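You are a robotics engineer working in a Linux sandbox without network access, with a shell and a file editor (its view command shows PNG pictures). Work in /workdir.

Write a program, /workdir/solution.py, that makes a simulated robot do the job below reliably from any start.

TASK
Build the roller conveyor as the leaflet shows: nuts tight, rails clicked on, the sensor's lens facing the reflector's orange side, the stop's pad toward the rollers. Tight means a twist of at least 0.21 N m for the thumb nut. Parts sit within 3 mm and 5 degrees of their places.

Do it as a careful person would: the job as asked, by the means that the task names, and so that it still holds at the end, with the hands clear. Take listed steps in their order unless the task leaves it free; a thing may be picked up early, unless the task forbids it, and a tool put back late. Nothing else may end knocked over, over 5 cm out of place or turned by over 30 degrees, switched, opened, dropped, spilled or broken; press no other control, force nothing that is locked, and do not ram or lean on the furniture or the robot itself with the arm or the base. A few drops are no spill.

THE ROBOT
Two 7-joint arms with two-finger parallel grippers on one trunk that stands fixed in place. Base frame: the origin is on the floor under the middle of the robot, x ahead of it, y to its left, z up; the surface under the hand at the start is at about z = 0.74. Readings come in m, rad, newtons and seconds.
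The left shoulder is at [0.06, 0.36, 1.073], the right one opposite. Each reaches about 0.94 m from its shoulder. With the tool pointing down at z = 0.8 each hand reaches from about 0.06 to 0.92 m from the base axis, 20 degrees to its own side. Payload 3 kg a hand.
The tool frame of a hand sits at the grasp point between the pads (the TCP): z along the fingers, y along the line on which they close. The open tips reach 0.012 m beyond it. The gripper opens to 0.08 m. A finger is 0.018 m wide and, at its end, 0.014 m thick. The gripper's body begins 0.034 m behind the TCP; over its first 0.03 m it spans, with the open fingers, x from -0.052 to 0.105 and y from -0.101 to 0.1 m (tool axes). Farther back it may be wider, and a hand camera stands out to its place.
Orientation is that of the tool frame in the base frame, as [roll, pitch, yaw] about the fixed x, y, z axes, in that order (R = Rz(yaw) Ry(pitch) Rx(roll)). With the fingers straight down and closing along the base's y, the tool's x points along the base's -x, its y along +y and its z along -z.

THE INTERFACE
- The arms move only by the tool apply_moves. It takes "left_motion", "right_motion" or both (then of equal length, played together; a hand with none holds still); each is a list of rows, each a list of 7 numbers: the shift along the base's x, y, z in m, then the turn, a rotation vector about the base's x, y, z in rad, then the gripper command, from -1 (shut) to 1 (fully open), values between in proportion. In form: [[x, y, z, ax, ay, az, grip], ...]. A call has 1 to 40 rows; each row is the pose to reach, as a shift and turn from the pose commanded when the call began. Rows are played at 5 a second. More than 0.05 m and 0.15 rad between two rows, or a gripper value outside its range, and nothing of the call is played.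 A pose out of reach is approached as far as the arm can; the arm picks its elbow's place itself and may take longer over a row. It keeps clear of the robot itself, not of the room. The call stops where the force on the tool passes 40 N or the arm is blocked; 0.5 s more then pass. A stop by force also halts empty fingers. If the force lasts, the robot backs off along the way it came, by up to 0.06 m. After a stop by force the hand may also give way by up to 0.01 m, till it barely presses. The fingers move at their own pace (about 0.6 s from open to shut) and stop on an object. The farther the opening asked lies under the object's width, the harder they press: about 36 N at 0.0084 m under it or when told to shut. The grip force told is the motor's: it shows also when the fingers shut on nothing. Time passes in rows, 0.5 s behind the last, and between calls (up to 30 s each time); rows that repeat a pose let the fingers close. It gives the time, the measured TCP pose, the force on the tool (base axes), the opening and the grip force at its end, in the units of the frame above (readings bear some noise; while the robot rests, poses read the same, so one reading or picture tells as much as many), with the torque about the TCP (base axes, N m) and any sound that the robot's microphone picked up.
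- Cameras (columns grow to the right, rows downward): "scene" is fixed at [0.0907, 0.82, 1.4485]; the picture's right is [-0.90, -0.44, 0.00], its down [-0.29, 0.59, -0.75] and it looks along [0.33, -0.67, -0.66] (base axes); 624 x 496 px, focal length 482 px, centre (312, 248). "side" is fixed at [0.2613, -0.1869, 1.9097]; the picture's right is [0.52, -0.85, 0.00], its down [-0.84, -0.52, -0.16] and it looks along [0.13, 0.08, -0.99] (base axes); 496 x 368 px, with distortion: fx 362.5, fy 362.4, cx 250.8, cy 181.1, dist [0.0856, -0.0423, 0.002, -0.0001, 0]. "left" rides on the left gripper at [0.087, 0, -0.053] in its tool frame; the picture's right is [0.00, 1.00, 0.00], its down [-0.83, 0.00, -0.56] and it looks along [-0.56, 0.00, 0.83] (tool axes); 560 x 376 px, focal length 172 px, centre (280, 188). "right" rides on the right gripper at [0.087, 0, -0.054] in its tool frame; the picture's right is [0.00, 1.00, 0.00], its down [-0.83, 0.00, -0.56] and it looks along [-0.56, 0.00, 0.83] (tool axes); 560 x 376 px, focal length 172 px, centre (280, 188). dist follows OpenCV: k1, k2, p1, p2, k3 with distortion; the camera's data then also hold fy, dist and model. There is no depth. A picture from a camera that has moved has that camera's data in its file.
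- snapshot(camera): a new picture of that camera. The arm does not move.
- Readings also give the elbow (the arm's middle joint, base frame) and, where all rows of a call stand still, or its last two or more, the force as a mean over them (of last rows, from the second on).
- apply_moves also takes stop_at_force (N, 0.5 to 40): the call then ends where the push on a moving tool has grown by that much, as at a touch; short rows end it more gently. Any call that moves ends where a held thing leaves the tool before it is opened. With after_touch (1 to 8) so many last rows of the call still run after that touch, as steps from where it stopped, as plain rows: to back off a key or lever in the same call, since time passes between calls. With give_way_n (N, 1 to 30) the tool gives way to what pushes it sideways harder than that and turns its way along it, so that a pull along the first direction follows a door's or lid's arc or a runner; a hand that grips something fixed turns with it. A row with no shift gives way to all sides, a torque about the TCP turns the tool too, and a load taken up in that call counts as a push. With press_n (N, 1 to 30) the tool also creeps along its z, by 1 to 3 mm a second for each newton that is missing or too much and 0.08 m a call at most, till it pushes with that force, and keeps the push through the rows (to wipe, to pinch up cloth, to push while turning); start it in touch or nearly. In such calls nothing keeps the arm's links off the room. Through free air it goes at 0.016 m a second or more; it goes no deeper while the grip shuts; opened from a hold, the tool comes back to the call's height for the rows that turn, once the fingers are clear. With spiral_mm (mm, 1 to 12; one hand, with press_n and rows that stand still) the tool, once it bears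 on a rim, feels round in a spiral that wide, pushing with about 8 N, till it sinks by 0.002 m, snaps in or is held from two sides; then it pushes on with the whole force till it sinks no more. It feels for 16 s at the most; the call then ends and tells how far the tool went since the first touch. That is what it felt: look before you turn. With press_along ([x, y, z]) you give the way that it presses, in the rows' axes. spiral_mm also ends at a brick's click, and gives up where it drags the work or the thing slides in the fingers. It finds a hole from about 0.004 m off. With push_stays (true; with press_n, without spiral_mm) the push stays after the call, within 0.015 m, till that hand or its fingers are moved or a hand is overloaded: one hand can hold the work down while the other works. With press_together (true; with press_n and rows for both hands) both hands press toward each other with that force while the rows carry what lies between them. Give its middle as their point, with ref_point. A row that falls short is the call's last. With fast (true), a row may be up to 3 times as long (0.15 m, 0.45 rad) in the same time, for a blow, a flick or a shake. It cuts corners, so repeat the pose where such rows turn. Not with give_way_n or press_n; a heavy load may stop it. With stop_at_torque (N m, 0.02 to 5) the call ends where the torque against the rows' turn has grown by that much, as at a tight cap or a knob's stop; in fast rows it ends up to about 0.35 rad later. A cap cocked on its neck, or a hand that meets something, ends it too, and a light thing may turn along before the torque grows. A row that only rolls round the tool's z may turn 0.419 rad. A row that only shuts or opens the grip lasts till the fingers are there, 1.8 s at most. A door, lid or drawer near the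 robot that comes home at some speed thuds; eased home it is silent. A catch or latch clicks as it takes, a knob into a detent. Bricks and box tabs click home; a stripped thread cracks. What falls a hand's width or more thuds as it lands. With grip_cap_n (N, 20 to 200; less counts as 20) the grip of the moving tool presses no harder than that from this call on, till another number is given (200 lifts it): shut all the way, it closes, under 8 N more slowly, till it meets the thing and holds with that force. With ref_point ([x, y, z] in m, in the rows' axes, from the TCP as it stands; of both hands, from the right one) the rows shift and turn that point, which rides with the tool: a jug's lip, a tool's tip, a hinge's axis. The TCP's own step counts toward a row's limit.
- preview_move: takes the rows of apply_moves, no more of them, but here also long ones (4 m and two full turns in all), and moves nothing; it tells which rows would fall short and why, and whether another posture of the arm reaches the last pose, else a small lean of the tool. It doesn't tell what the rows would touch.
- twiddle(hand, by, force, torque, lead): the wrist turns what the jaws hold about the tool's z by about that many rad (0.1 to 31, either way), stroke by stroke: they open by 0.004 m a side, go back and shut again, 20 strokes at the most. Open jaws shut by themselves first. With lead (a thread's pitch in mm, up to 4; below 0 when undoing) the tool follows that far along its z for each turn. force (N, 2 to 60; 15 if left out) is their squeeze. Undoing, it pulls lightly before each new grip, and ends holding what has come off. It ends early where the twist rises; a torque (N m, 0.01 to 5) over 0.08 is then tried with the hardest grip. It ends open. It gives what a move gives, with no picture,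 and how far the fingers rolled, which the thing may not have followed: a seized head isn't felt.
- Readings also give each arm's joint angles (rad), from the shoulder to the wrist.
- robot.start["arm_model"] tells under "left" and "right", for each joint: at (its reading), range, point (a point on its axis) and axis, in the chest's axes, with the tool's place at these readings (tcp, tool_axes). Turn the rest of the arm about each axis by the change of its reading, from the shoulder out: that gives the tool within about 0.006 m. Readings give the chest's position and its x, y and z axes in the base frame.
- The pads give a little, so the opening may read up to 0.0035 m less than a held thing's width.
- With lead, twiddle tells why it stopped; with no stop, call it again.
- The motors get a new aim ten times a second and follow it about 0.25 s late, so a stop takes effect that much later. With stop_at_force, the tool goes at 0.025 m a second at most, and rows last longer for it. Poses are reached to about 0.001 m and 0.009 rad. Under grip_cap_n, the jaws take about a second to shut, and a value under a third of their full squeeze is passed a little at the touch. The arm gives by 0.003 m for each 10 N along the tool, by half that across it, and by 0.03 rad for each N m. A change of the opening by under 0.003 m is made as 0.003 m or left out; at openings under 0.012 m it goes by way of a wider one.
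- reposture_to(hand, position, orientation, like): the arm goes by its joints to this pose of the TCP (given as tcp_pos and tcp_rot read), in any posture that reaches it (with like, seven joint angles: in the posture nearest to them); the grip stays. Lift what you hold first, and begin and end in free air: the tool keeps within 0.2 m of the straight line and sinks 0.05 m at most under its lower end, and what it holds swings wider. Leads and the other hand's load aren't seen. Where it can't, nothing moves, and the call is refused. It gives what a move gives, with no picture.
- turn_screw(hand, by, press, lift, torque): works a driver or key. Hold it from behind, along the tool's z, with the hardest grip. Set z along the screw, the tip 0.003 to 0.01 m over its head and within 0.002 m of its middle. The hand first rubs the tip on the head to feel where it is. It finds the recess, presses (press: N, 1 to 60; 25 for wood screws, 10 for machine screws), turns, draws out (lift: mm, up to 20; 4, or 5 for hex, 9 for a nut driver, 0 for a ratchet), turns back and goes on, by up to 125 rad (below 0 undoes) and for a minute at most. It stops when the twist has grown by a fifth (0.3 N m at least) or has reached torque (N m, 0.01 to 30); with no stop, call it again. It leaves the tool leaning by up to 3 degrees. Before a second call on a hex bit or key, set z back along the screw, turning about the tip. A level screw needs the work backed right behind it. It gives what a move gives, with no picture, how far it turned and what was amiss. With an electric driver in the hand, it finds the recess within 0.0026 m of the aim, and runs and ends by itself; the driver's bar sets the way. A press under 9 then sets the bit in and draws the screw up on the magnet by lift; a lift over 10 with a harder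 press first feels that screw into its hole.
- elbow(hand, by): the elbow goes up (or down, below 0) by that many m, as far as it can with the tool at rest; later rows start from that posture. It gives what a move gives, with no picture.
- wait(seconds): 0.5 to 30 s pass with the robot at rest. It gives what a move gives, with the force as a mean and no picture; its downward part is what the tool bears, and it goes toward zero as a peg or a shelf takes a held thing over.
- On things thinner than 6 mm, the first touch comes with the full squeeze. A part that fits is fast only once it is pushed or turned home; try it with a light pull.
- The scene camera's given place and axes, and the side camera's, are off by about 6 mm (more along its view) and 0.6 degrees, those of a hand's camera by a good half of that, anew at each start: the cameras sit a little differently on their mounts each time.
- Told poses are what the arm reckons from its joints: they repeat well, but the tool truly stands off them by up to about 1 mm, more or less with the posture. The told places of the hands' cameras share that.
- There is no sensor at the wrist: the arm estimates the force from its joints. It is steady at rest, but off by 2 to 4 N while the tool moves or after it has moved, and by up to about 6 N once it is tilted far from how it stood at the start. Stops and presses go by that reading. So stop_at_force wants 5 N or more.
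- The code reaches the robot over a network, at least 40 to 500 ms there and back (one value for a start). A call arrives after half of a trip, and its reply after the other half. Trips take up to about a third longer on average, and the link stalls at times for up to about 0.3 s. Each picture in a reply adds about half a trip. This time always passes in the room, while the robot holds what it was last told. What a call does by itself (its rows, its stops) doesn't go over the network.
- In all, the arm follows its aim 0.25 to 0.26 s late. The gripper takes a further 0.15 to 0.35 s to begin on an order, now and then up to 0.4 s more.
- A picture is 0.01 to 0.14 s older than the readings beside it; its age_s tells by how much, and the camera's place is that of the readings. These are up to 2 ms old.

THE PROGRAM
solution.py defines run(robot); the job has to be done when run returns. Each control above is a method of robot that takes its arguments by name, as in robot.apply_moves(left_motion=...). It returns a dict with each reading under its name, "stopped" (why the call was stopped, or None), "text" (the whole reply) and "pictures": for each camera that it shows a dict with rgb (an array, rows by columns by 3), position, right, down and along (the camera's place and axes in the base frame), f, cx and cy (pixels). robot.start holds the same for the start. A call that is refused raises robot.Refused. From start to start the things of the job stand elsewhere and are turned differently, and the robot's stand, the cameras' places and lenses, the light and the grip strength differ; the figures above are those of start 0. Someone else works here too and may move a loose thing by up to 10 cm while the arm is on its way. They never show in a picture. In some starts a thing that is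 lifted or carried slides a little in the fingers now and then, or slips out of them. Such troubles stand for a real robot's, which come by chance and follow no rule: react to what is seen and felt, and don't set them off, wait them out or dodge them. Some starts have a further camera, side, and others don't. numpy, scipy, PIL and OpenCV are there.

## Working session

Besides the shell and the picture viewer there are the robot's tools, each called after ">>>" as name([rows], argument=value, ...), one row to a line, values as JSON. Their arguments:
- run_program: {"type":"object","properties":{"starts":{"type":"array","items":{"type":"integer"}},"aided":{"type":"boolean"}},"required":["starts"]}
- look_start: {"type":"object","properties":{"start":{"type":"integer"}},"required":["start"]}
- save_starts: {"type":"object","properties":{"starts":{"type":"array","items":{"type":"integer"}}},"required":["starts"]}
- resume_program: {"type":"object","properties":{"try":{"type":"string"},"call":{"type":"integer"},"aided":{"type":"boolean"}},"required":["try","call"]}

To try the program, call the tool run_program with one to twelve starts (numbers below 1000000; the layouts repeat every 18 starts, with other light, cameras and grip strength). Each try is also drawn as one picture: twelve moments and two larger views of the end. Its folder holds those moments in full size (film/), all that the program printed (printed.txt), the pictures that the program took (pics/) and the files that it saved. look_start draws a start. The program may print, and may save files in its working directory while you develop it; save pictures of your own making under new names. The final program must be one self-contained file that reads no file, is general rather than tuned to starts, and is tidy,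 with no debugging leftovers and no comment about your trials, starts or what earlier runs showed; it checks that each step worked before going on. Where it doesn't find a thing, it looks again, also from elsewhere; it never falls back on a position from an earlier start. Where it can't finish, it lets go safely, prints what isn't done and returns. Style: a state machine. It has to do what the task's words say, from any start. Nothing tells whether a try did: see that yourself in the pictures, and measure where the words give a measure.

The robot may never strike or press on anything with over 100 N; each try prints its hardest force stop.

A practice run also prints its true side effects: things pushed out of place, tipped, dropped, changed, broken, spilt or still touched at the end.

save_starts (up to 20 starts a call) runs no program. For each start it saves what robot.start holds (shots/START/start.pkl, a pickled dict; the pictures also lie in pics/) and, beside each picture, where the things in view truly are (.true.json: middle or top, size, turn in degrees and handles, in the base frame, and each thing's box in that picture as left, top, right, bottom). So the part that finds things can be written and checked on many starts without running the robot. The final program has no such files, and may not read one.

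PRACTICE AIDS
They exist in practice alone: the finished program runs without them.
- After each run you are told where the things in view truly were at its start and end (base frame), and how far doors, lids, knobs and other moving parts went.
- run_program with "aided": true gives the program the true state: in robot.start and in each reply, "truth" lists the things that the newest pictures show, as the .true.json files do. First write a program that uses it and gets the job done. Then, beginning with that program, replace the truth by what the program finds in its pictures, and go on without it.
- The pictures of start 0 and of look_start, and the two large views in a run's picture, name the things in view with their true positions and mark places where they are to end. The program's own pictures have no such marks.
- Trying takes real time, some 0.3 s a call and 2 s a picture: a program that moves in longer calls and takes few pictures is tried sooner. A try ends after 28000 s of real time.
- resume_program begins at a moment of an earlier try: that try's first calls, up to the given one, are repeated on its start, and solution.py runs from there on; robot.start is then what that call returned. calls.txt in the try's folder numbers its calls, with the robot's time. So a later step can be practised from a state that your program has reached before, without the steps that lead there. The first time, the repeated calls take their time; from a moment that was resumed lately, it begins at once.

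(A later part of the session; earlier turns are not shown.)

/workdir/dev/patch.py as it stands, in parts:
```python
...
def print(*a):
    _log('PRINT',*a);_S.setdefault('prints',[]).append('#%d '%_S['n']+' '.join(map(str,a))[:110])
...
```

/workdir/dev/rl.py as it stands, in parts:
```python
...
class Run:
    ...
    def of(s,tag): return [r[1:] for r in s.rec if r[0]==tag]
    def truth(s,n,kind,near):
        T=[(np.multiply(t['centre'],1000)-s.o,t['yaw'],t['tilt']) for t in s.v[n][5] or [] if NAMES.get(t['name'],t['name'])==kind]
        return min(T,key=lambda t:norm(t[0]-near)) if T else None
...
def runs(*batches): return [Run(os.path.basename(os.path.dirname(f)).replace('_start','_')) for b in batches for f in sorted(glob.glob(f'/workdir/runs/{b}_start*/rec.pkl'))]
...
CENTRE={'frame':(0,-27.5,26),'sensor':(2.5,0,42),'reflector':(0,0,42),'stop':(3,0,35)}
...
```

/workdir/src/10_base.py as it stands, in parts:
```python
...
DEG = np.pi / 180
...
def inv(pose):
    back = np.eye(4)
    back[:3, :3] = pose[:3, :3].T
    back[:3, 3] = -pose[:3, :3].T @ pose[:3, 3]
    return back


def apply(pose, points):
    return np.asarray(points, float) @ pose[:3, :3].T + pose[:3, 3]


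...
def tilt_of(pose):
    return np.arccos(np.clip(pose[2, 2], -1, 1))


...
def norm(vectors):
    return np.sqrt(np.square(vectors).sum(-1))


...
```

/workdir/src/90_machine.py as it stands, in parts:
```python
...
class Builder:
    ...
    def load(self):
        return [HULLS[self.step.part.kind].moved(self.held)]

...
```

>>> resume_program(try="022_start24", call=424, aided=true)

```text
start 24: the program ran to its end; ended at 1286 s after 67 calls; force stops 1, the hardest at 40 N; side effects: none; picture: runs/024_start24/film.png
truly, at the start (base frame, m): side frame middle [0.48, 0.401, 0.766], turned 180.0 degrees; side frame middle [0.479, 0.528, 0.766], turned 13.0 degrees; steel roller middle [0.359, 0.212, 0.75], turned 0.0 degrees; steel roller middle [0.409, -0.071, 0.75], turned -130.0 degrees; steel roller middle [0.565, 0.206, 0.763], turned 169.0 degrees; steel roller middle [0.724, -0.047, 0.75], turned 44.0 degrees; rubber roller middle [0.485, -0.043, 0.763], turned 3.0 degrees; steel roller middle [0.536, 0.089, 0.763], turned 62.0 degrees; rubber roller middle [0.541, -0.186, 0.756], turned -66.0 degrees; steel roller middle [0.65, -0.168, 0.76], turned 0.0 degrees; light sensor middle [0.336, -0.228, 0.782], turned 160.0 degrees; reflector middle [0.605, -0.088, 0.782], turned 149.0 degrees; end stop middle [0.402, -0.169, 0.781], turned 27.0 degrees; thumb nut middle [0.317, 0.029, 0.749], turned -3.0 degrees; guide rail middle [0.476, -0.283, 0.749], turned 0.0 degrees; thumb nut middle [0.419, 0.017, 0.749], turned 24.0 degrees
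truly, at the end (base frame, m): side frame middle [0.623, 0.12, 0.779], turned 90.0 degrees; side frame middle [0.478, 0.12, 0.779], turned -90.0 degrees; steel roller middle [0.55, 0.242, 0.788], turned 90.0 degrees; steel roller middle [0.549, 0.137, 0.788], turned -90.0 degrees; steel roller middle [0.551, 0.208, 0.788], turned -90.0 degrees; steel roller middle [0.55, -0.003, 0.788], turned 90.0 degrees; rubber roller middle [0.549, 0.102, 0.788], turned -90.0 degrees; steel roller middle [0.55, 0.172, 0.788], turned -90.0 degrees; rubber roller middle [0.55, 0.033, 0.788], turned -90.0 degrees; steel roller middle [0.55, 0.067, 0.788], turned 90.0 degrees; light sensor middle [0.336, -0.228, 0.782], turned 160.0 degrees; reflector middle [0.627, -0.098, 0.751], turned -98.0 degrees; end stop middle [0.402, -0.169, 0.781], turned 27.0 degrees; thumb nut middle [0.461, 0.12, 0.765], turned -52.0 degrees; guide rail middle [0.595, 0.12, 0.807], turned -90.0 degrees; thumb nut middle [0.639, 0.12, 0.765], turned -10.0 degrees
calls 491 pics 20 sim 1285.8 real 236 cpu 48 9 fails #491 Not done: reflector, sensor, stop
```

```bash
cd /workdir; cut -c1-420 runs/024_start24/log.txt | head -60; python3 - <<'E'
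import pickle,numpy as np
np.set_printoptions(precision=2,suppress=True,linewidth=200)
for r in pickle.load(open('/workdir/runs/024_start24/rec.pkl','rb'))['rec']:
    if r[0]=='joints' and r[1]<450: print(r[1],r[2],np.array(r[3]),r[4][:3,3].round(),r[5])
E
```

```text
.. choose #424 [ 0.5 -1.  -0.8  2.7 -0.7  1.3  0.2] [ 0.7  0.6  0.1  1.8 -0.1  0.8 -0.7]
== #424 t0 reflector | reflector fit left [  55.7 -207.8   56.3] y148.3 t1.0 27 -> [ 59.9 172.   69. ] y-90.0 t0.0 25 cost 1.4 1s
PRINT approach: the left arm falls short
 > recover #430
.. choose #430 [ 2.9 -1.6 -1.5  1.5 -1.6  1.5 -2.4] [-0.1 -0.7 -0.3  2.8 -0.3  1.1 -0.2]
 > unwind #430
   REPOSTURE clock: 1153.7
left_tcp_pos: [0.3489, 0.5016, 1.0481]
left_tcp_rot: [-3.14, 0.0, -3.138]
left_ft_force: [-1.6, -1.0, 1.6]
left_wrist_torque: [0.21, -0.21, 0.08]
left_grip_width: 0.0799
left_finger_force: 0.1
left_joint angles: [-0.445, -0.707, -0.01, 2.779, -0.007, 1.072, -0.447]
left_elbow: [-0.069, 0.299, 1.367]
right_tcp_pos: [0.3489, -0.502, 1.0481]
right_tcp_rot: [3.14, -0.002, 3.136]
right_ft_force: [1.9, 0.4, 3.0]
right_wrist_torque: [-0.01, 0.27, 0.06]
right_grip_width: 0.0
right_finger_force: 20.9
right_joint angles: [-0.108, -0.744, -0.335, 2.77, -0.251, 1.103, -0.237]
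right_elbow: [-
.. choose #435 [-0.4 -0.7 -0.   2.8 -0.   1.1 -0.4] [-0.1 -0.7 -0.3  2.8 -0.3  1.1 -0.2]
== #436 t1153 reflector | reflector fit left [  55.7 -207.8   56.3] y148.3 t1.0 27 -> [ 59.9 172.   69. ] y-90.0 t0.0 25 cost 0.9 0s
   sight reflector [439, 441] m0.32 [  54.5 -209.8  -12.3] y59.4 t0.8 d [-1.4 -0.7  0.4  0.2 -0.   1.1] terr[-0.7 -1.2  0.4] yaw149.0 tilt0
   feel #443 left -0.2 err [ 0.1  0.1 -0.2 -0.3 -0.  -0. ] F [-0.4, -0.3, 0.7] w27.3
   grip w13.5 g 28.0
PRINT carry: the left arm falls short
 > recover #447
 > put_back #447
   align #451 held d [ 6.7  0.7  6.4 -0.1  2.6  0.1] drift [0. 0. 0. 0. 0. 0.] prior terr[-5.2  2.6 17.6] yaw150.0 tilt26 post terr[-1.4 -0.5 11.2] 
   align #453 held d [-0.4  0.2  0.1 -0.1 -0.  -0. ] drift [ 0.  0.  0. -0.  0. -0.] prior terr[-0.8 -0.5 11.4] yaw150.0 tilt23 post terr[-1.3 -0.4 11.4] 
   #455 STOP stopped in row 7 (left hand): the force on the tool changed by as much as was asked; the c heard None F [-0.6, -1.5, 1.2] [  53.3 -206.1   72.9] y149.3 t1.9
   feel #455 left 13.6 err [ 1.   0.6 13.6  0.  -0.3 -0.1] F [-0.6, -1.5, 1.2] w13.5
   sight reflector [458] m0.09 [  55.4 -207.6  -12.8] y67.6 t0.8 d [ 1.   2.2 -0.5 -0.   0.2  8.2] terr[-21.7  11.   30.9] yaw-98.0 tilt85
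.. choose #458 [ 0.4  0.8  0.4  1.5 -0.3  0.9 -2.8] [-0.1 -0.7 -0.3  2.8 -0.3  1.1 -0.2]
 > search #458
   sight reflector [461, 463, 465] m0.01 [ 64.  169.3  -6. ] y168.9 t0.0 d [  4.   -2.7  -6.   -0.   -0.  -11.1] terr[-13.  387.3  37.7] yaw-98.0 tilt85
   missing {'reflector': 1} 13s
   sight reflector [468, 470, 472] m0.10 [  54.8 -203.5  -20.9] y64.9 t0.7 d [ 0.4  6.3 -8.5  0.   0.3  5.5] terr[-22.2  15.1  22.8] yaw-98.0 tilt85
   found reflector m0.43 [ 119.3 -222.2   -4.7] y156.2 t85.4 terr[0.7 0.1 0.4] yaw-98.0 tilt85
   missing {} 16s
.. choose #472 [ 0.1 -0.8 -0.5  2.8 -0.4  1.1 -0.1] [0.5 0.7 0.1 1.6 0.  0.9 0.5]
PRINT choose: no way found for the reflector
 > recover #472
.. choose #472 [ 0.1 -0.8 -0.5  2.8 -0.4  1.1 -0.1] [0.5 0.7 0.1 1.6 0.  0.9 0.5]
PRINT choose: no way found for the reflector
 > recover #472
.. choose #472 [ 0.1 -0.8 -0.5  2.8 -0.4  1.1 -0.1] [0.5 0.7 0.1 1.6 0.  0.9 0.5]
 > search #472
   sight reflector [474, 476, 478] m0.42 [ 119.6 -222.    -4.9] y155.1 t85.3 d [ 0.2  0.1 -0.1  1.  -0.  -0.1] terr[0.9 0.3 0.3] yaw-98.0 tilt85
   missing {} 0s
.. choose #478 [ 0.1 -0.8 -0.5  2.8 -0.4  1.1 -0.1] [ 0.5  0.6  0.1  1.7 -0.   0.9  0.5]
PRINT choose: no way found for the reflector
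 > recover #478
.. choose #478 [ 0.1 -0.8 -0.5  2.8 -0.4  1.1 -0.1] [ 0.5  0.6  0.1  1.7 -0.   0.9  0.5]
 > search #478
   sight reflector [480, 482, 484] m0.43 [ 119.6 -222.1   -4.9] y155.5 t85.3 d [ 0.1 -0.1 -0.1 -0.4  0.   0.1] terr[1.  0.2 0.2] yaw-98.0 tilt85
   missing {} 0s
425 right [-0.11 -0.74 -0.34  2.77 -0.25  1.1  -0.24] [ 349. -502. 1048.] [-0.0988, -0.37, 1.3579]
427 left [ 2.5  -0.84 -1.86  2.   -0.99  1.02 -1.71] [586.  71. 924.] [0.309, 0.446, 1.2661]
428 left [ 2.86 -1.48 -1.62  1.48 -1.53  1.46 -2.41] [651. -48. 890.] [0.386, 0.369, 1.0979]
429 left [ 2.86 -1.53 -1.57  1.48 -1.59  1.51 -2.41] [651. -49. 891.] [0.3859, 0.3691, 1.0851]
430 left [ 2.86 -1.56 -1.54  1.48 -1.62  1.53 -2.42] [652. -48. 890.] [0.3862, 0.3691, 1.079]
431 left [ 2.86 -1.41 -1.6   1.47 -1.46  1.49 -2.43] [652. -47. 930.] [0.383, 0.3679, 1.1219]
432 left [ 1.19 -1.35 -1.36  2.74 -1.3   1.44  0.06] [412. 389. 929.] [0.0229, 0.673, 1.1581]
433 left [ 0.73 -1.38 -1.32  2.82 -1.28  1.46  0.43] [350. 503. 929.] [-0.1139, 0.6251, 1.153]
434 left [ 0.78 -1.39 -0.98  2.68 -0.96  1.65  0.4 ] [ 350.  501. 1048.] [-0.1071, 0.6219, 1.1748]
435 left [-0.45 -0.71 -0.01  2.78 -0.01  1.07 -0.45] [ 349.  502. 1048.] [-0.069, 0.299, 1.367]
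437 left [ 0.3   0.32  0.21  2.08 -0.1   0.69 -2.26] [585.  71. 925.] [0.2219, 0.2922, 1.3479]
438 left [ 0.35  0.75  0.34  1.51 -0.31  0.84 -2.9 ] [657. -60. 887.] [0.3069, 0.2417, 1.2509]
440 left [ 0.4   0.78  0.35  1.55 -0.31  0.85 -2.83] [607. -88. 848.] [0.305, 0.226, 1.2429]
442 left [ 0.4   0.79  0.34  1.55 -0.31  0.84 -2.81] [606. -89. 842.] [0.306, 0.2248, 1.2389]
443 left [ 0.41  0.85  0.33  1.54 -0.33  0.79 -2.8 ] [606. -89. 809.] [0.3139, 0.2199, 1.223]
444 left [ 0.42  0.85  0.33  1.53 -0.34  0.81 -2.8 ] [606. -89. 809.] [0.3141, 0.218, 1.222]
445 left [ 0.16  0.35 -0.04  2.2   0.02  0.58 -1.46] [612. 290. 863.] [0.243, 0.3332, 1.3421]
446 left [ 0.16  0.36 -0.03  2.21  0.03  0.56 -1.46] [611. 290. 856.] [0.246, 0.3332, 1.34]
447 left [ 0.15  0.36 -0.03  2.21  0.04  0.56 -1.47] [611. 292. 854.] [0.2481, 0.3341, 1.3391]
448 left [ 0.41  0.81  0.34  1.58 -0.35  0.79 -2.77] [601. -86. 824.] [0.307, 0.223, 1.236]
449 left [ 0.39  0.81  0.36  1.55 -0.33  0.84 -2.8 ] [605. -88. 834.] [0.31, 0.2261, 1.235]
```

```bash
cd /workdir && cat dev/pv.py; sed -n '443,456p' runs/024_start24/calls.txt; ls runs/024_start24/film; cd dev; python3 pv.py 024_24 2 1.3 441 451 458 468
```

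```text
# usage: pv.py run cols zoom n...
from rl import *
r=Run(sys.argv[1]);z=float(sys.argv[3])
save(chunks([r.view(int(n)).rgb[:, 90:470] for n in sys.argv[4:]],int(sys.argv[2])),scale=z)
443 1168.0 s apply_moves
444 1169.3 s apply_moves
445 1176.0 s apply_moves
446 1177.1 s apply_moves
447 1178.3 s apply_moves
448 1184.8 s apply_moves
449 1186.0 s apply_moves
450 1187.1 s apply_moves
451 1187.5 s snapshot
452 1189.6 s apply_moves
453 1189.9 s snapshot
454 1191.2 s apply_moves
455 1193.4 s apply_moves
456 1194.8 s apply_moves
00_0s.png
01_39s.png
02_68s.png
03_133s.png
04_215s.png
05_299s.png
06_370s.png
07_534s.png
08_748s.png
09_989s.png
10_1097s.png
11_1286s.png
```

View /workdir/v/a.png

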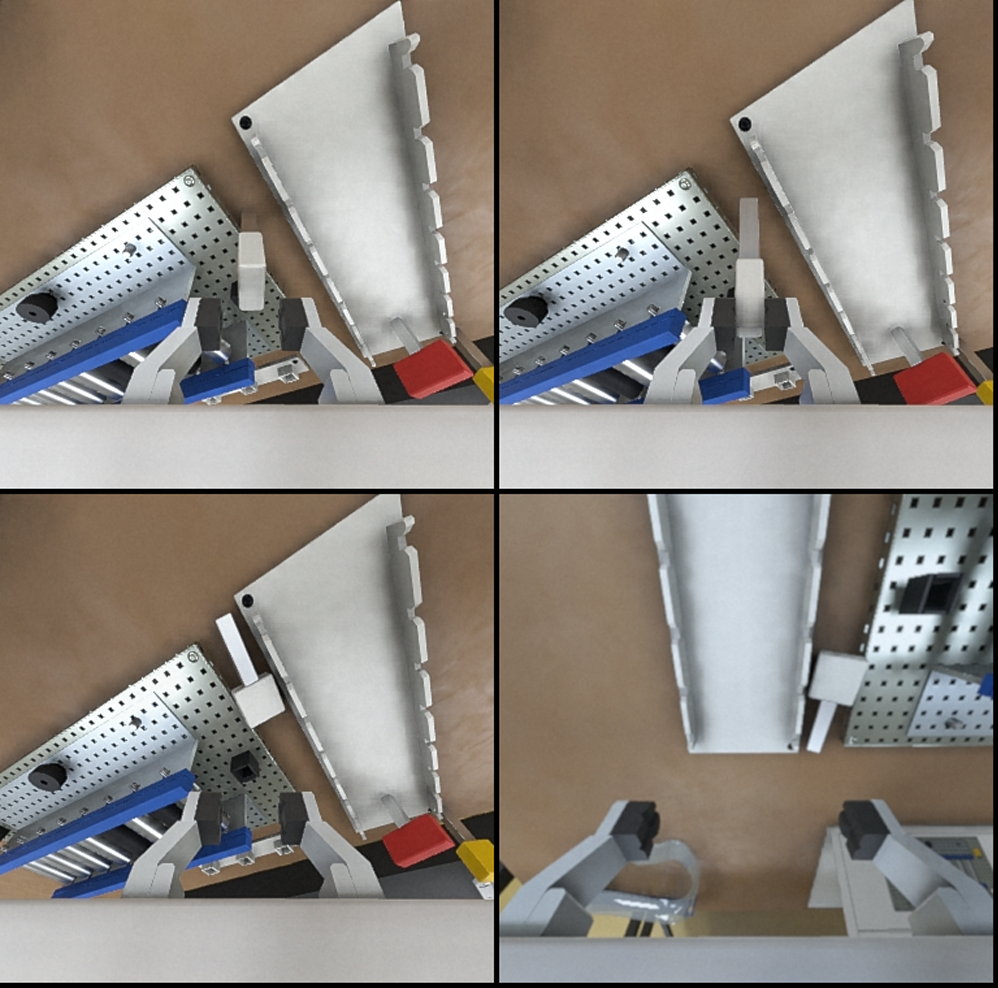

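```bash
cd /workdir/dev && cat > t39.py <<'E'
from rl import *
for r in runs('018','019','020','022','024'):
    for kind,n,h0,h1,goal,target,job,parts in r.of('align'):
        if n not in r.v or not r.v[n][5]: continue
        tool=inv(r.cal[r.v[n][2]][0])@r.v[n][3]
        c0,c1=(apply(tool@h,CENTRE.get(kind,(0,0,0))) for h in (h0,h1))
        t=r.truth(n,kind,c0)
        if t and 3.5<norm(t[0]-c0)<45: print(r.name,n,kind,'slide',(t[0]-c0).round(1),'left',(t[0]-c1).round(1),'tilt',t[2],'est %.0f'%(tilt_of(tool@h1)/DEG))
print(sum(len(r.of('align')) for r in runs('018','019','020','022','024')))
E
python3 t39.py; grep -h "held thing left" ../runs/0{18,19,20,22}_*/log.txt | grep -c STOP; cat ../src/50_fit.py
```

```text
018_3 62 rubber roller slide [-3.8  0.6  0.2] left [-4.6  0.5  0.8] tilt 161 est 0
018_3 78 steel roller slide [-5.  -1.9 -1.6] left [-4.4 -1.1 -1.1] tilt 4 est 1
018_7 99 steel roller slide [ 2.  -3.1 -0.1] left [ 1.2 -2.9  0.6] tilt 27 est 1
019_4 98 steel roller slide [-6.8  1.  -0.3] left [-6.4  2.  -0. ] tilt 5 est 1
019_4 119 rubber roller slide [-6.2 -0.8  0.4] left [-7.   0.4  0.3] tilt 49 est 2
020_18 85 steel roller slide [-8.8  1.  -0.1] left [-9.2  0.6  0.1] tilt 2 est 0
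020_18 100 steel roller slide [-8.1  2.9 -0.9] left [-8.3  2.3 -0.9] tilt 2 est 0
020_18 502 stop slide [-3.3 -1.3 -1.7] left [-2.9 -0.7 -1.8] tilt 90 est 90
020_22 69 rubber roller slide [-3.3  1.   1.8] left [-4.1  1.   2.4] tilt 4 est 1
020_22 101 steel roller slide [-4.3 -0.6 -0.2] left [-4.2 -0.6  0.5] tilt 4 est 0
020_22 347 rail slide [ 3.9  0.6 -0.8] left [3.6 0.5 0.8] tilt 0 est 1
020_23 348 steel roller slide [ 0.8 -3.1 -9.5] left [ 0.8 -3.1 -9.5] tilt 169 est 0
022_19 449 reflector slide [-4.6  1.3 -0.2] left [-3.1  0.6 -1.1] tilt 0 est 0
022_21 197 steel roller slide [-3.5 -1.1 -3.6] left [-3.1 -0.4 -2.3] tilt 4 est 2
022_24 109 steel roller slide [-5.2 -1.  -1.3] left [-3.4 -0.1 -0.7] tilt 91 est 10
022_25 62 rubber roller slide [2.5 2.1 1.2] left [2.6 1.7 1.5] tilt 3 est 1
022_25 94 steel roller slide [3.9 2.  0.2] left [ 3.7  1.5 -0.5] tilt 3 est 0
022_25 238 rubber roller slide [2.4 0.2 9.8] left [2.5 0.5 9.8] tilt 19 est 0
022_26 244 steel roller slide [-0.2 -0.6 -3.6] left [ 0.3 -0.6 -2.4] tilt 6 est 10
022_27 63 steel roller slide [-2.6  3.1  0.5] left [-3.4  3.4  0.7] tilt 5 est 10
022_27 160 sensor slide [-5.6 -2.2  0.7] left [-5.1 -1.8  0.8] tilt 0 est 1
022_27 217 rubber roller slide [ 3.9  0.2 -0.8] left [ 3.2  0.6 -0.7] tilt 147 est 0
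024_24 451 reflector slide [  5.2  -2.6 -17.6] left [  1.4   0.5 -11.2] tilt 26 est 3
024_24 453 reflector slide [  0.8   0.5 -11.4] left [  1.3   0.4 -11.4] tilt 23 est 1
293
15


# ---------------------------------------------------------------- fitting a shape to pictures

class Outline:
    """The points on a shape's edges that one view shows, and what the picture holds across them."""

    def __init__(self, solids, pose, view, others):
        eye = apply(inv(pose), view.eye)
        edges = [solid.edges(eye) for solid in solids]
        counts = [len(rows) for rows in edges]
        colour = np.repeat([solid.colour for solid in solids], counts)
        point, along, one, two = np.concatenate(edges).transpose(1, 0, 2)
        facing = np.array([((eye - point) * face).sum(1) > 0 for face in (one, two)])
        placed, outward, own = apply(pose, point), one + two, boxes_of(solids)
        # Edges are judged in groups: either end, either side of the main solid, either side of the rest.
        side = (outward @ np.cross(eye, EX) > 0) + np.where(np.arange(len(point)) < len(edges[0]), 2, 4)
        group = np.where(abs(along[:, 0]) > 0.7, side, point[:, 0] > 0)
        keep = np.flatnonzero(facing.any(0) & view.shows(placed))
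        for face, other in ((one, two), (two, one)):
            keep = keep[~own.hold(point[keep] + 0.3 * face[keep] - 0.1 * other[keep])]
        keep = keep[~own.hide(point[keep] + 0.2 * outward[keep], eye) & ~others.grown(-1).hide(placed[keep], view.eye)]
        self.view, self.points, self.colour = view, placed[keep], colour[keep]
        self.pixels = view.project(self.points)
        along, outward = (view.project(self.points + 0.1 * way[keep] @ pose[:3, :3].T) - self.pixels
                          for way in (along, outward))
        self.across = unit(along[:, ::-1] * (1, -1))
        self.across *= np.where((self.across * outward).sum(1) < 0, -1, 1)[:, None]
        self.bounding, self.group = ~facing.all(0)[keep], group[keep]
        self.weight = np.where(self.bounding, 1, 0.4) * np.minimum(10 * norm(along), 1.5)
        self.scale = view.focal / view.depth(self.points)
        # The flanks of a shiny drum mirror the ground, so it may look that much slimmer.
        self.flank = np.repeat([solid.flank for solid in solids], counts)[keep] * self.scale * (self.group > 1)

    def evidence(self, offsets):
        """Edge strength at these offsets (pixels) across the outline, and its worth given the colour inside."""
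        across = self.across[:, None]
        pixels = self.pixels[:, None] + offsets[..., None] * across
        strength = self.view.sharpness(pixels, across)
        worth = strength / (strength + 0.015)
        for name in set(self.colour) - {"metal"}:
            mine = (self.colour == name) & self.bounding
            if name == "gleam":
                mine &= self.scale.max() < 2
                pace = (across * self.scale[:, None, None])[mine]
                inside, outside = (np.mean([self.view.sharpness(pixels[mine] + k * pace, across[mine]) for k in ks], 0)
                                   for ks in (np.arange(-13, -2.9, 1.25), np.arange(1, 6.1, 1.25)))
                worth[mine] *= (inside / (inside + outside + 0.005)) ** 2 * 1.5
            else:
                inside, outside = (sample(self.view.colours[name], (pixels + k * across)[mine]) for k in (-2, 2.5))
                worth[mine] *= (0.05 + 0.95 * inside) * (1 - (0.15 if name == "white" else 0.5) * outside)
        return strength, worth

    def matches(self, reach):
        """For each point, the offsets of the picture's edges within reach (mm) and their worth."""
        count = int(min(reach * self.scale.max(), 24)) + 3
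        offsets = np.arange(-count, count + 1.0)
        strength, worth = self.evidence(offsets)
        before, here, after = strength[:, :-2], strength[:, 1:-1], strength[:, 2:]
        peak = (here > before) & (here >= after)
        exact = offsets[1:-1] + np.where(peak, 0.5 * (before - after) / (before + after - 2 * here - 1e-9), 0)
        worth = worth[:, 1:-1] * peak * here / (ndimage.maximum_filter1d(here, 7) + 1e-9)
        return np.c_[exact, exact + self.flank[:, None]], np.c_[worth, worth * (self.flank[:, None] > 0) * 0.9]


class HoleMarks:
    """The holes of a sieve that one view shows; each counts as a level and an upright piece of edge."""

    def __init__(self, sieve, pose, view, others):
        holes = apply(pose, sieve.holes)
        dots = dark_dots(view, apply(pose, sieve.face), 330)
        distance, nearest = cKDTree(holes).query(dots)
        keep = (distance < 4.5) & (unit(view.eye - dots) @ pose[:3, 2] > 0.45)
        keep[keep] = ~others.grown(2).hide(dots[keep] + 6 * unit(view.eye - dots[keep]), view.eye)
        self.view, self.points = view, np.tile(holes[nearest[keep]], (2, 1))
        self.pixels = view.project(self.points)
        self.across = np.repeat(np.eye(2), keep.sum(), 0)
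        self.offsets = ((np.tile(view.project(dots[keep]), (2, 1)) - self.pixels) * self.across).sum(1)
        self.weight, self.group = np.ones(len(self.points)), np.full(len(self.points), 6)
        self.scale = view.focal / view.depth(self.points)

    def matches(self, reach):
        return self.offsets[:, None], np.ones((len(self.offsets), 1))


def leverage_of(line, origin):
    """How far each of the points moves across its edge for each unit of a nudge."""
    moves = [np.broadcast_to(way, line.points.shape) for way in np.eye(3)]
    moves += [np.cross(way, line.points - origin) for way in np.eye(3)]
    return np.transpose([((line.view.project(line.points + 1e-4 * move) - line.pixels) * line.across).sum(1) * 1e4
                         for move in moves])


def outlines(solids, pose, views, others):
    return [line for view in views if len((line := Outline(solids, pose, view, others)).points) > 4]


def hole_marks(solids, pose, views, others):
    others = Boxes.join([others, boxes_of(solids).moved(pose)])
    return [HoleMarks(solid, pose, view, others) for solid in solids if isinstance(solid, Sieve) for view in views]


def fit(solids, pose, views, others, leeway, reaches, pivot=np.eye(4)):
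    """The pose near the given one whose edges lie best on those of the views.

    leeway: how far it may plausibly be off along and about the axes of the pivot, a frame on the shape (mm, degrees).
    """
    first = pose @ pivot
    restraint = np.kron(np.eye(2), first[:3, :3].T) / (np.array(leeway) * (1, 1, 1, DEG, DEG, DEG))[:, None]
    restraint = restraint.T @ restraint
    for reach in reaches:
        lines = [(line, leverage_of(line, place_of(pose @ pivot)), *line.matches(2 * reach))
                 for line in outlines(solids, pose, views, others) + hole_marks(solids, pose, views, others)]
        step = np.zeros(6)
        for blur in reach * np.array([1, 0.8, 0.6, 0.5, 0.4]):
            normal, pull = restraint.copy(), -restraint @ gap_between(first, pose @ pivot)
            for line, leverage, offsets, worth in lines:
                width = np.maximum(blur * line.scale, 0.6)
                trust = worth ** 2 * np.exp(-0.5 * ((offsets - (leverage @ step)[:, None]) / width[:, None]) ** 2)
                total = trust.sum(1) + 1e-9
                weighted = leverage.T * line.weight * total / (total + 0.1) / (2 * width ** 2)
                normal += weighted @ leverage
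                pull += weighted @ ((trust * offsets).sum(1) / total)
            step = np.linalg.solve(normal, pull)
        pose = nudged(pose @ pivot, step) @ inv(pivot)
    return pose


def hunt(solids, pose, views, others, leeway, pivot=np.eye(4)):
    """Like fit, but rough and over a wider range: an evolutionary search that is not misled by the nearest edge."""
    lines = outlines(solids, pose, views, others)
    if not lines:
        return pose
    reach, fields = 20, []
    for line in lines:
        offsets, worth = line.matches(2.5 * max(leeway[:3]))
        field = np.zeros((len(offsets), 4 * reach + 1), np.float32)
        rows, columns = np.nonzero(worth * (abs(offsets) < reach - 2))
        field[rows, np.int32((2 * (offsets[rows, columns] + reach)).round())] = worth[rows, columns]
        fields.append(np.max([np.roll(field, k, 1) * np.exp(-k * k / 7) for k in range(-3, 4)], 0))
    field = np.concatenate(fields)
    leverage = np.float32(np.concatenate([leverage_of(line, place_of(pose @ pivot)) for line in lines]))
    weights = np.float32(np.concatenate([np.eye(6)[line.group] * line.weight[:, None] for line in lines]))
    spread_by = (np.array(leeway) * (1, 1, 1, DEG, DEG, DEG))[:, None] * np.kron(np.eye(2), (pose @ pivot)[:3, :3].T)
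    chance, kept = np.random.default_rng(len(field)), np.zeros((1, 6))
    for size in (1.0, 0.4, 1.0, 0.3, 0.6, 0.2, 0.08):
        changes = chance.normal(0, size, (500, 6)) * (chance.random((500, 6)) < 0.5)
        changes = changes[changes.any(1)]
        trials = np.r_[kept, chance.choice(kept, len(changes)) + changes]
        columns = np.clip(np.float32(2 * trials @ spread_by) @ leverage.T + 2 * reach + 0.5, 0, 4 * reach)
        support = field.take(np.int32(columns) + np.arange(0, field.size, field.shape[1])) @ weights + 0.4
        kept = trials[np.argsort(0.02 * (trials ** 2).sum(1) - np.log(support).mean(1))[:30]]
    return nudged(pose @ pivot, kept[0] @ spread_by) @ inv(pivot)


def edge_support(solids, pose, views, others):
    """The share of the shape's visible edges that the views bear out, lengthwise and crosswise ones alike."""
    borne, total = np.full(7, 0.4), np.full(7, 2.0)
    for line in outlines(solids, pose, views, others) + hole_marks(solids, pose, views, others):
        offsets, worth = line.matches(1)
        slack = np.maximum(0.7 * line.scale, 0.8)[:, None]
        borne += np.bincount(line.group, line.weight * (worth * np.exp(-0.5 * (offsets / slack) ** 2)).max(1), 7)
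        total += np.bincount(line.group, line.weight, 7)
    return np.exp(np.average(np.log(borne / total), weights=np.sqrt(total - 1.99)))


def colour_support(solids, pose, views, others):
    """How well the views bear out the least convincing of the shape's colours; a hidden one is left in doubt."""
    own = boxes_of(solids).moved(pose)
    colour = np.repeat([solid.colour for solid in solids], [len(solid.boxes.halves) for solid in solids])
    tally = {name: np.array([12.0, 20.0]) for name in (set(colour) - {"metal"}) or {"metal"}}
    for view in views:
        corners = np.clip(view.project(own.corners().reshape(-1, 3)), 0, view.rgb.shape[1::-1])
        size = np.ptp(corners, axis=0)
        pixels = corners.min(0) + size * level_grid((0.02, 0.02), (1, 1), 0, 0.04).reshape(-1, 3)[:, :2]
        rays = view.rays(pixels + np.array([[[1.5, 0]], [[-0.75, 1.3]], [[-0.75, -1.3]]]))
        entries = np.array([own.entries(view.eye, bundle) for bundle in rays])
        names, distance = colour[entries.argmin(1)], entries.min(1)
        inner = np.flatnonzero(np.isfinite(distance).all(0) & (names == names[0]).all(0))
        inner = inner[np.ptp(distance[:, inner], axis=0) < 5 * distance[0, inner] / view.focal]
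        surface = view.eye + rays[0, inner] * distance[0, inner, None]
        seen = inner[view.shows(surface) & ~others.hide(surface, view.eye)]
        for name in tally:
            values = sample(view.colours[name], pixels[seen][names[0, seen] == name])
            tally[name] += np.array([values.sum(), len(values)]) * min(size.prod() / len(pixels), 6)
    return min(matched / area for matched, area in tally.values())


def streak_support(pose, views, others):
    """How clearly the views show the lengthwise streaks of a shiny roller in this pose."""
    borne, total = 0.2, 0.4
    for view in views:
        side = unit(np.cross(apply(inv(pose), view.eye), EX))
        along, across = np.meshgrid(np.arange(-31.5, 32, 1.5), np.arange(-7.5, 8, 1.5))
        skin = apply(pose, np.stack([along, across, np.sqrt(100 - across ** 2)], -1) @ [EX, side, np.cross(EX, side)])
        hidden = others.hide((skin + 14 * unit(view.eye - skin)).reshape(-1, 3), view.eye).reshape(along.shape)
        shown = (view.shows(skin) & ~hidden).all(0)
        if shown.sum() > 9:
            grey = sample(view.grey, view.project(skin[:, shown])) / view.white.mean()
            streaks, specks = abs(grey[3:] - grey[:-3]).mean(), abs(grey[:, 3:] - grey[:, :-3]).mean()
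            # From very near, the roller mirrors the things round it as specks.
            close = norm(view.eye - place_of(pose)) < CLOSE_UP
            borne += shown.mean() * ramp(streaks / (specks + 0.04), 1, 2 if close else 4)
            total += shown.mean()
    return min(1, 1.15 * borne / total)
```

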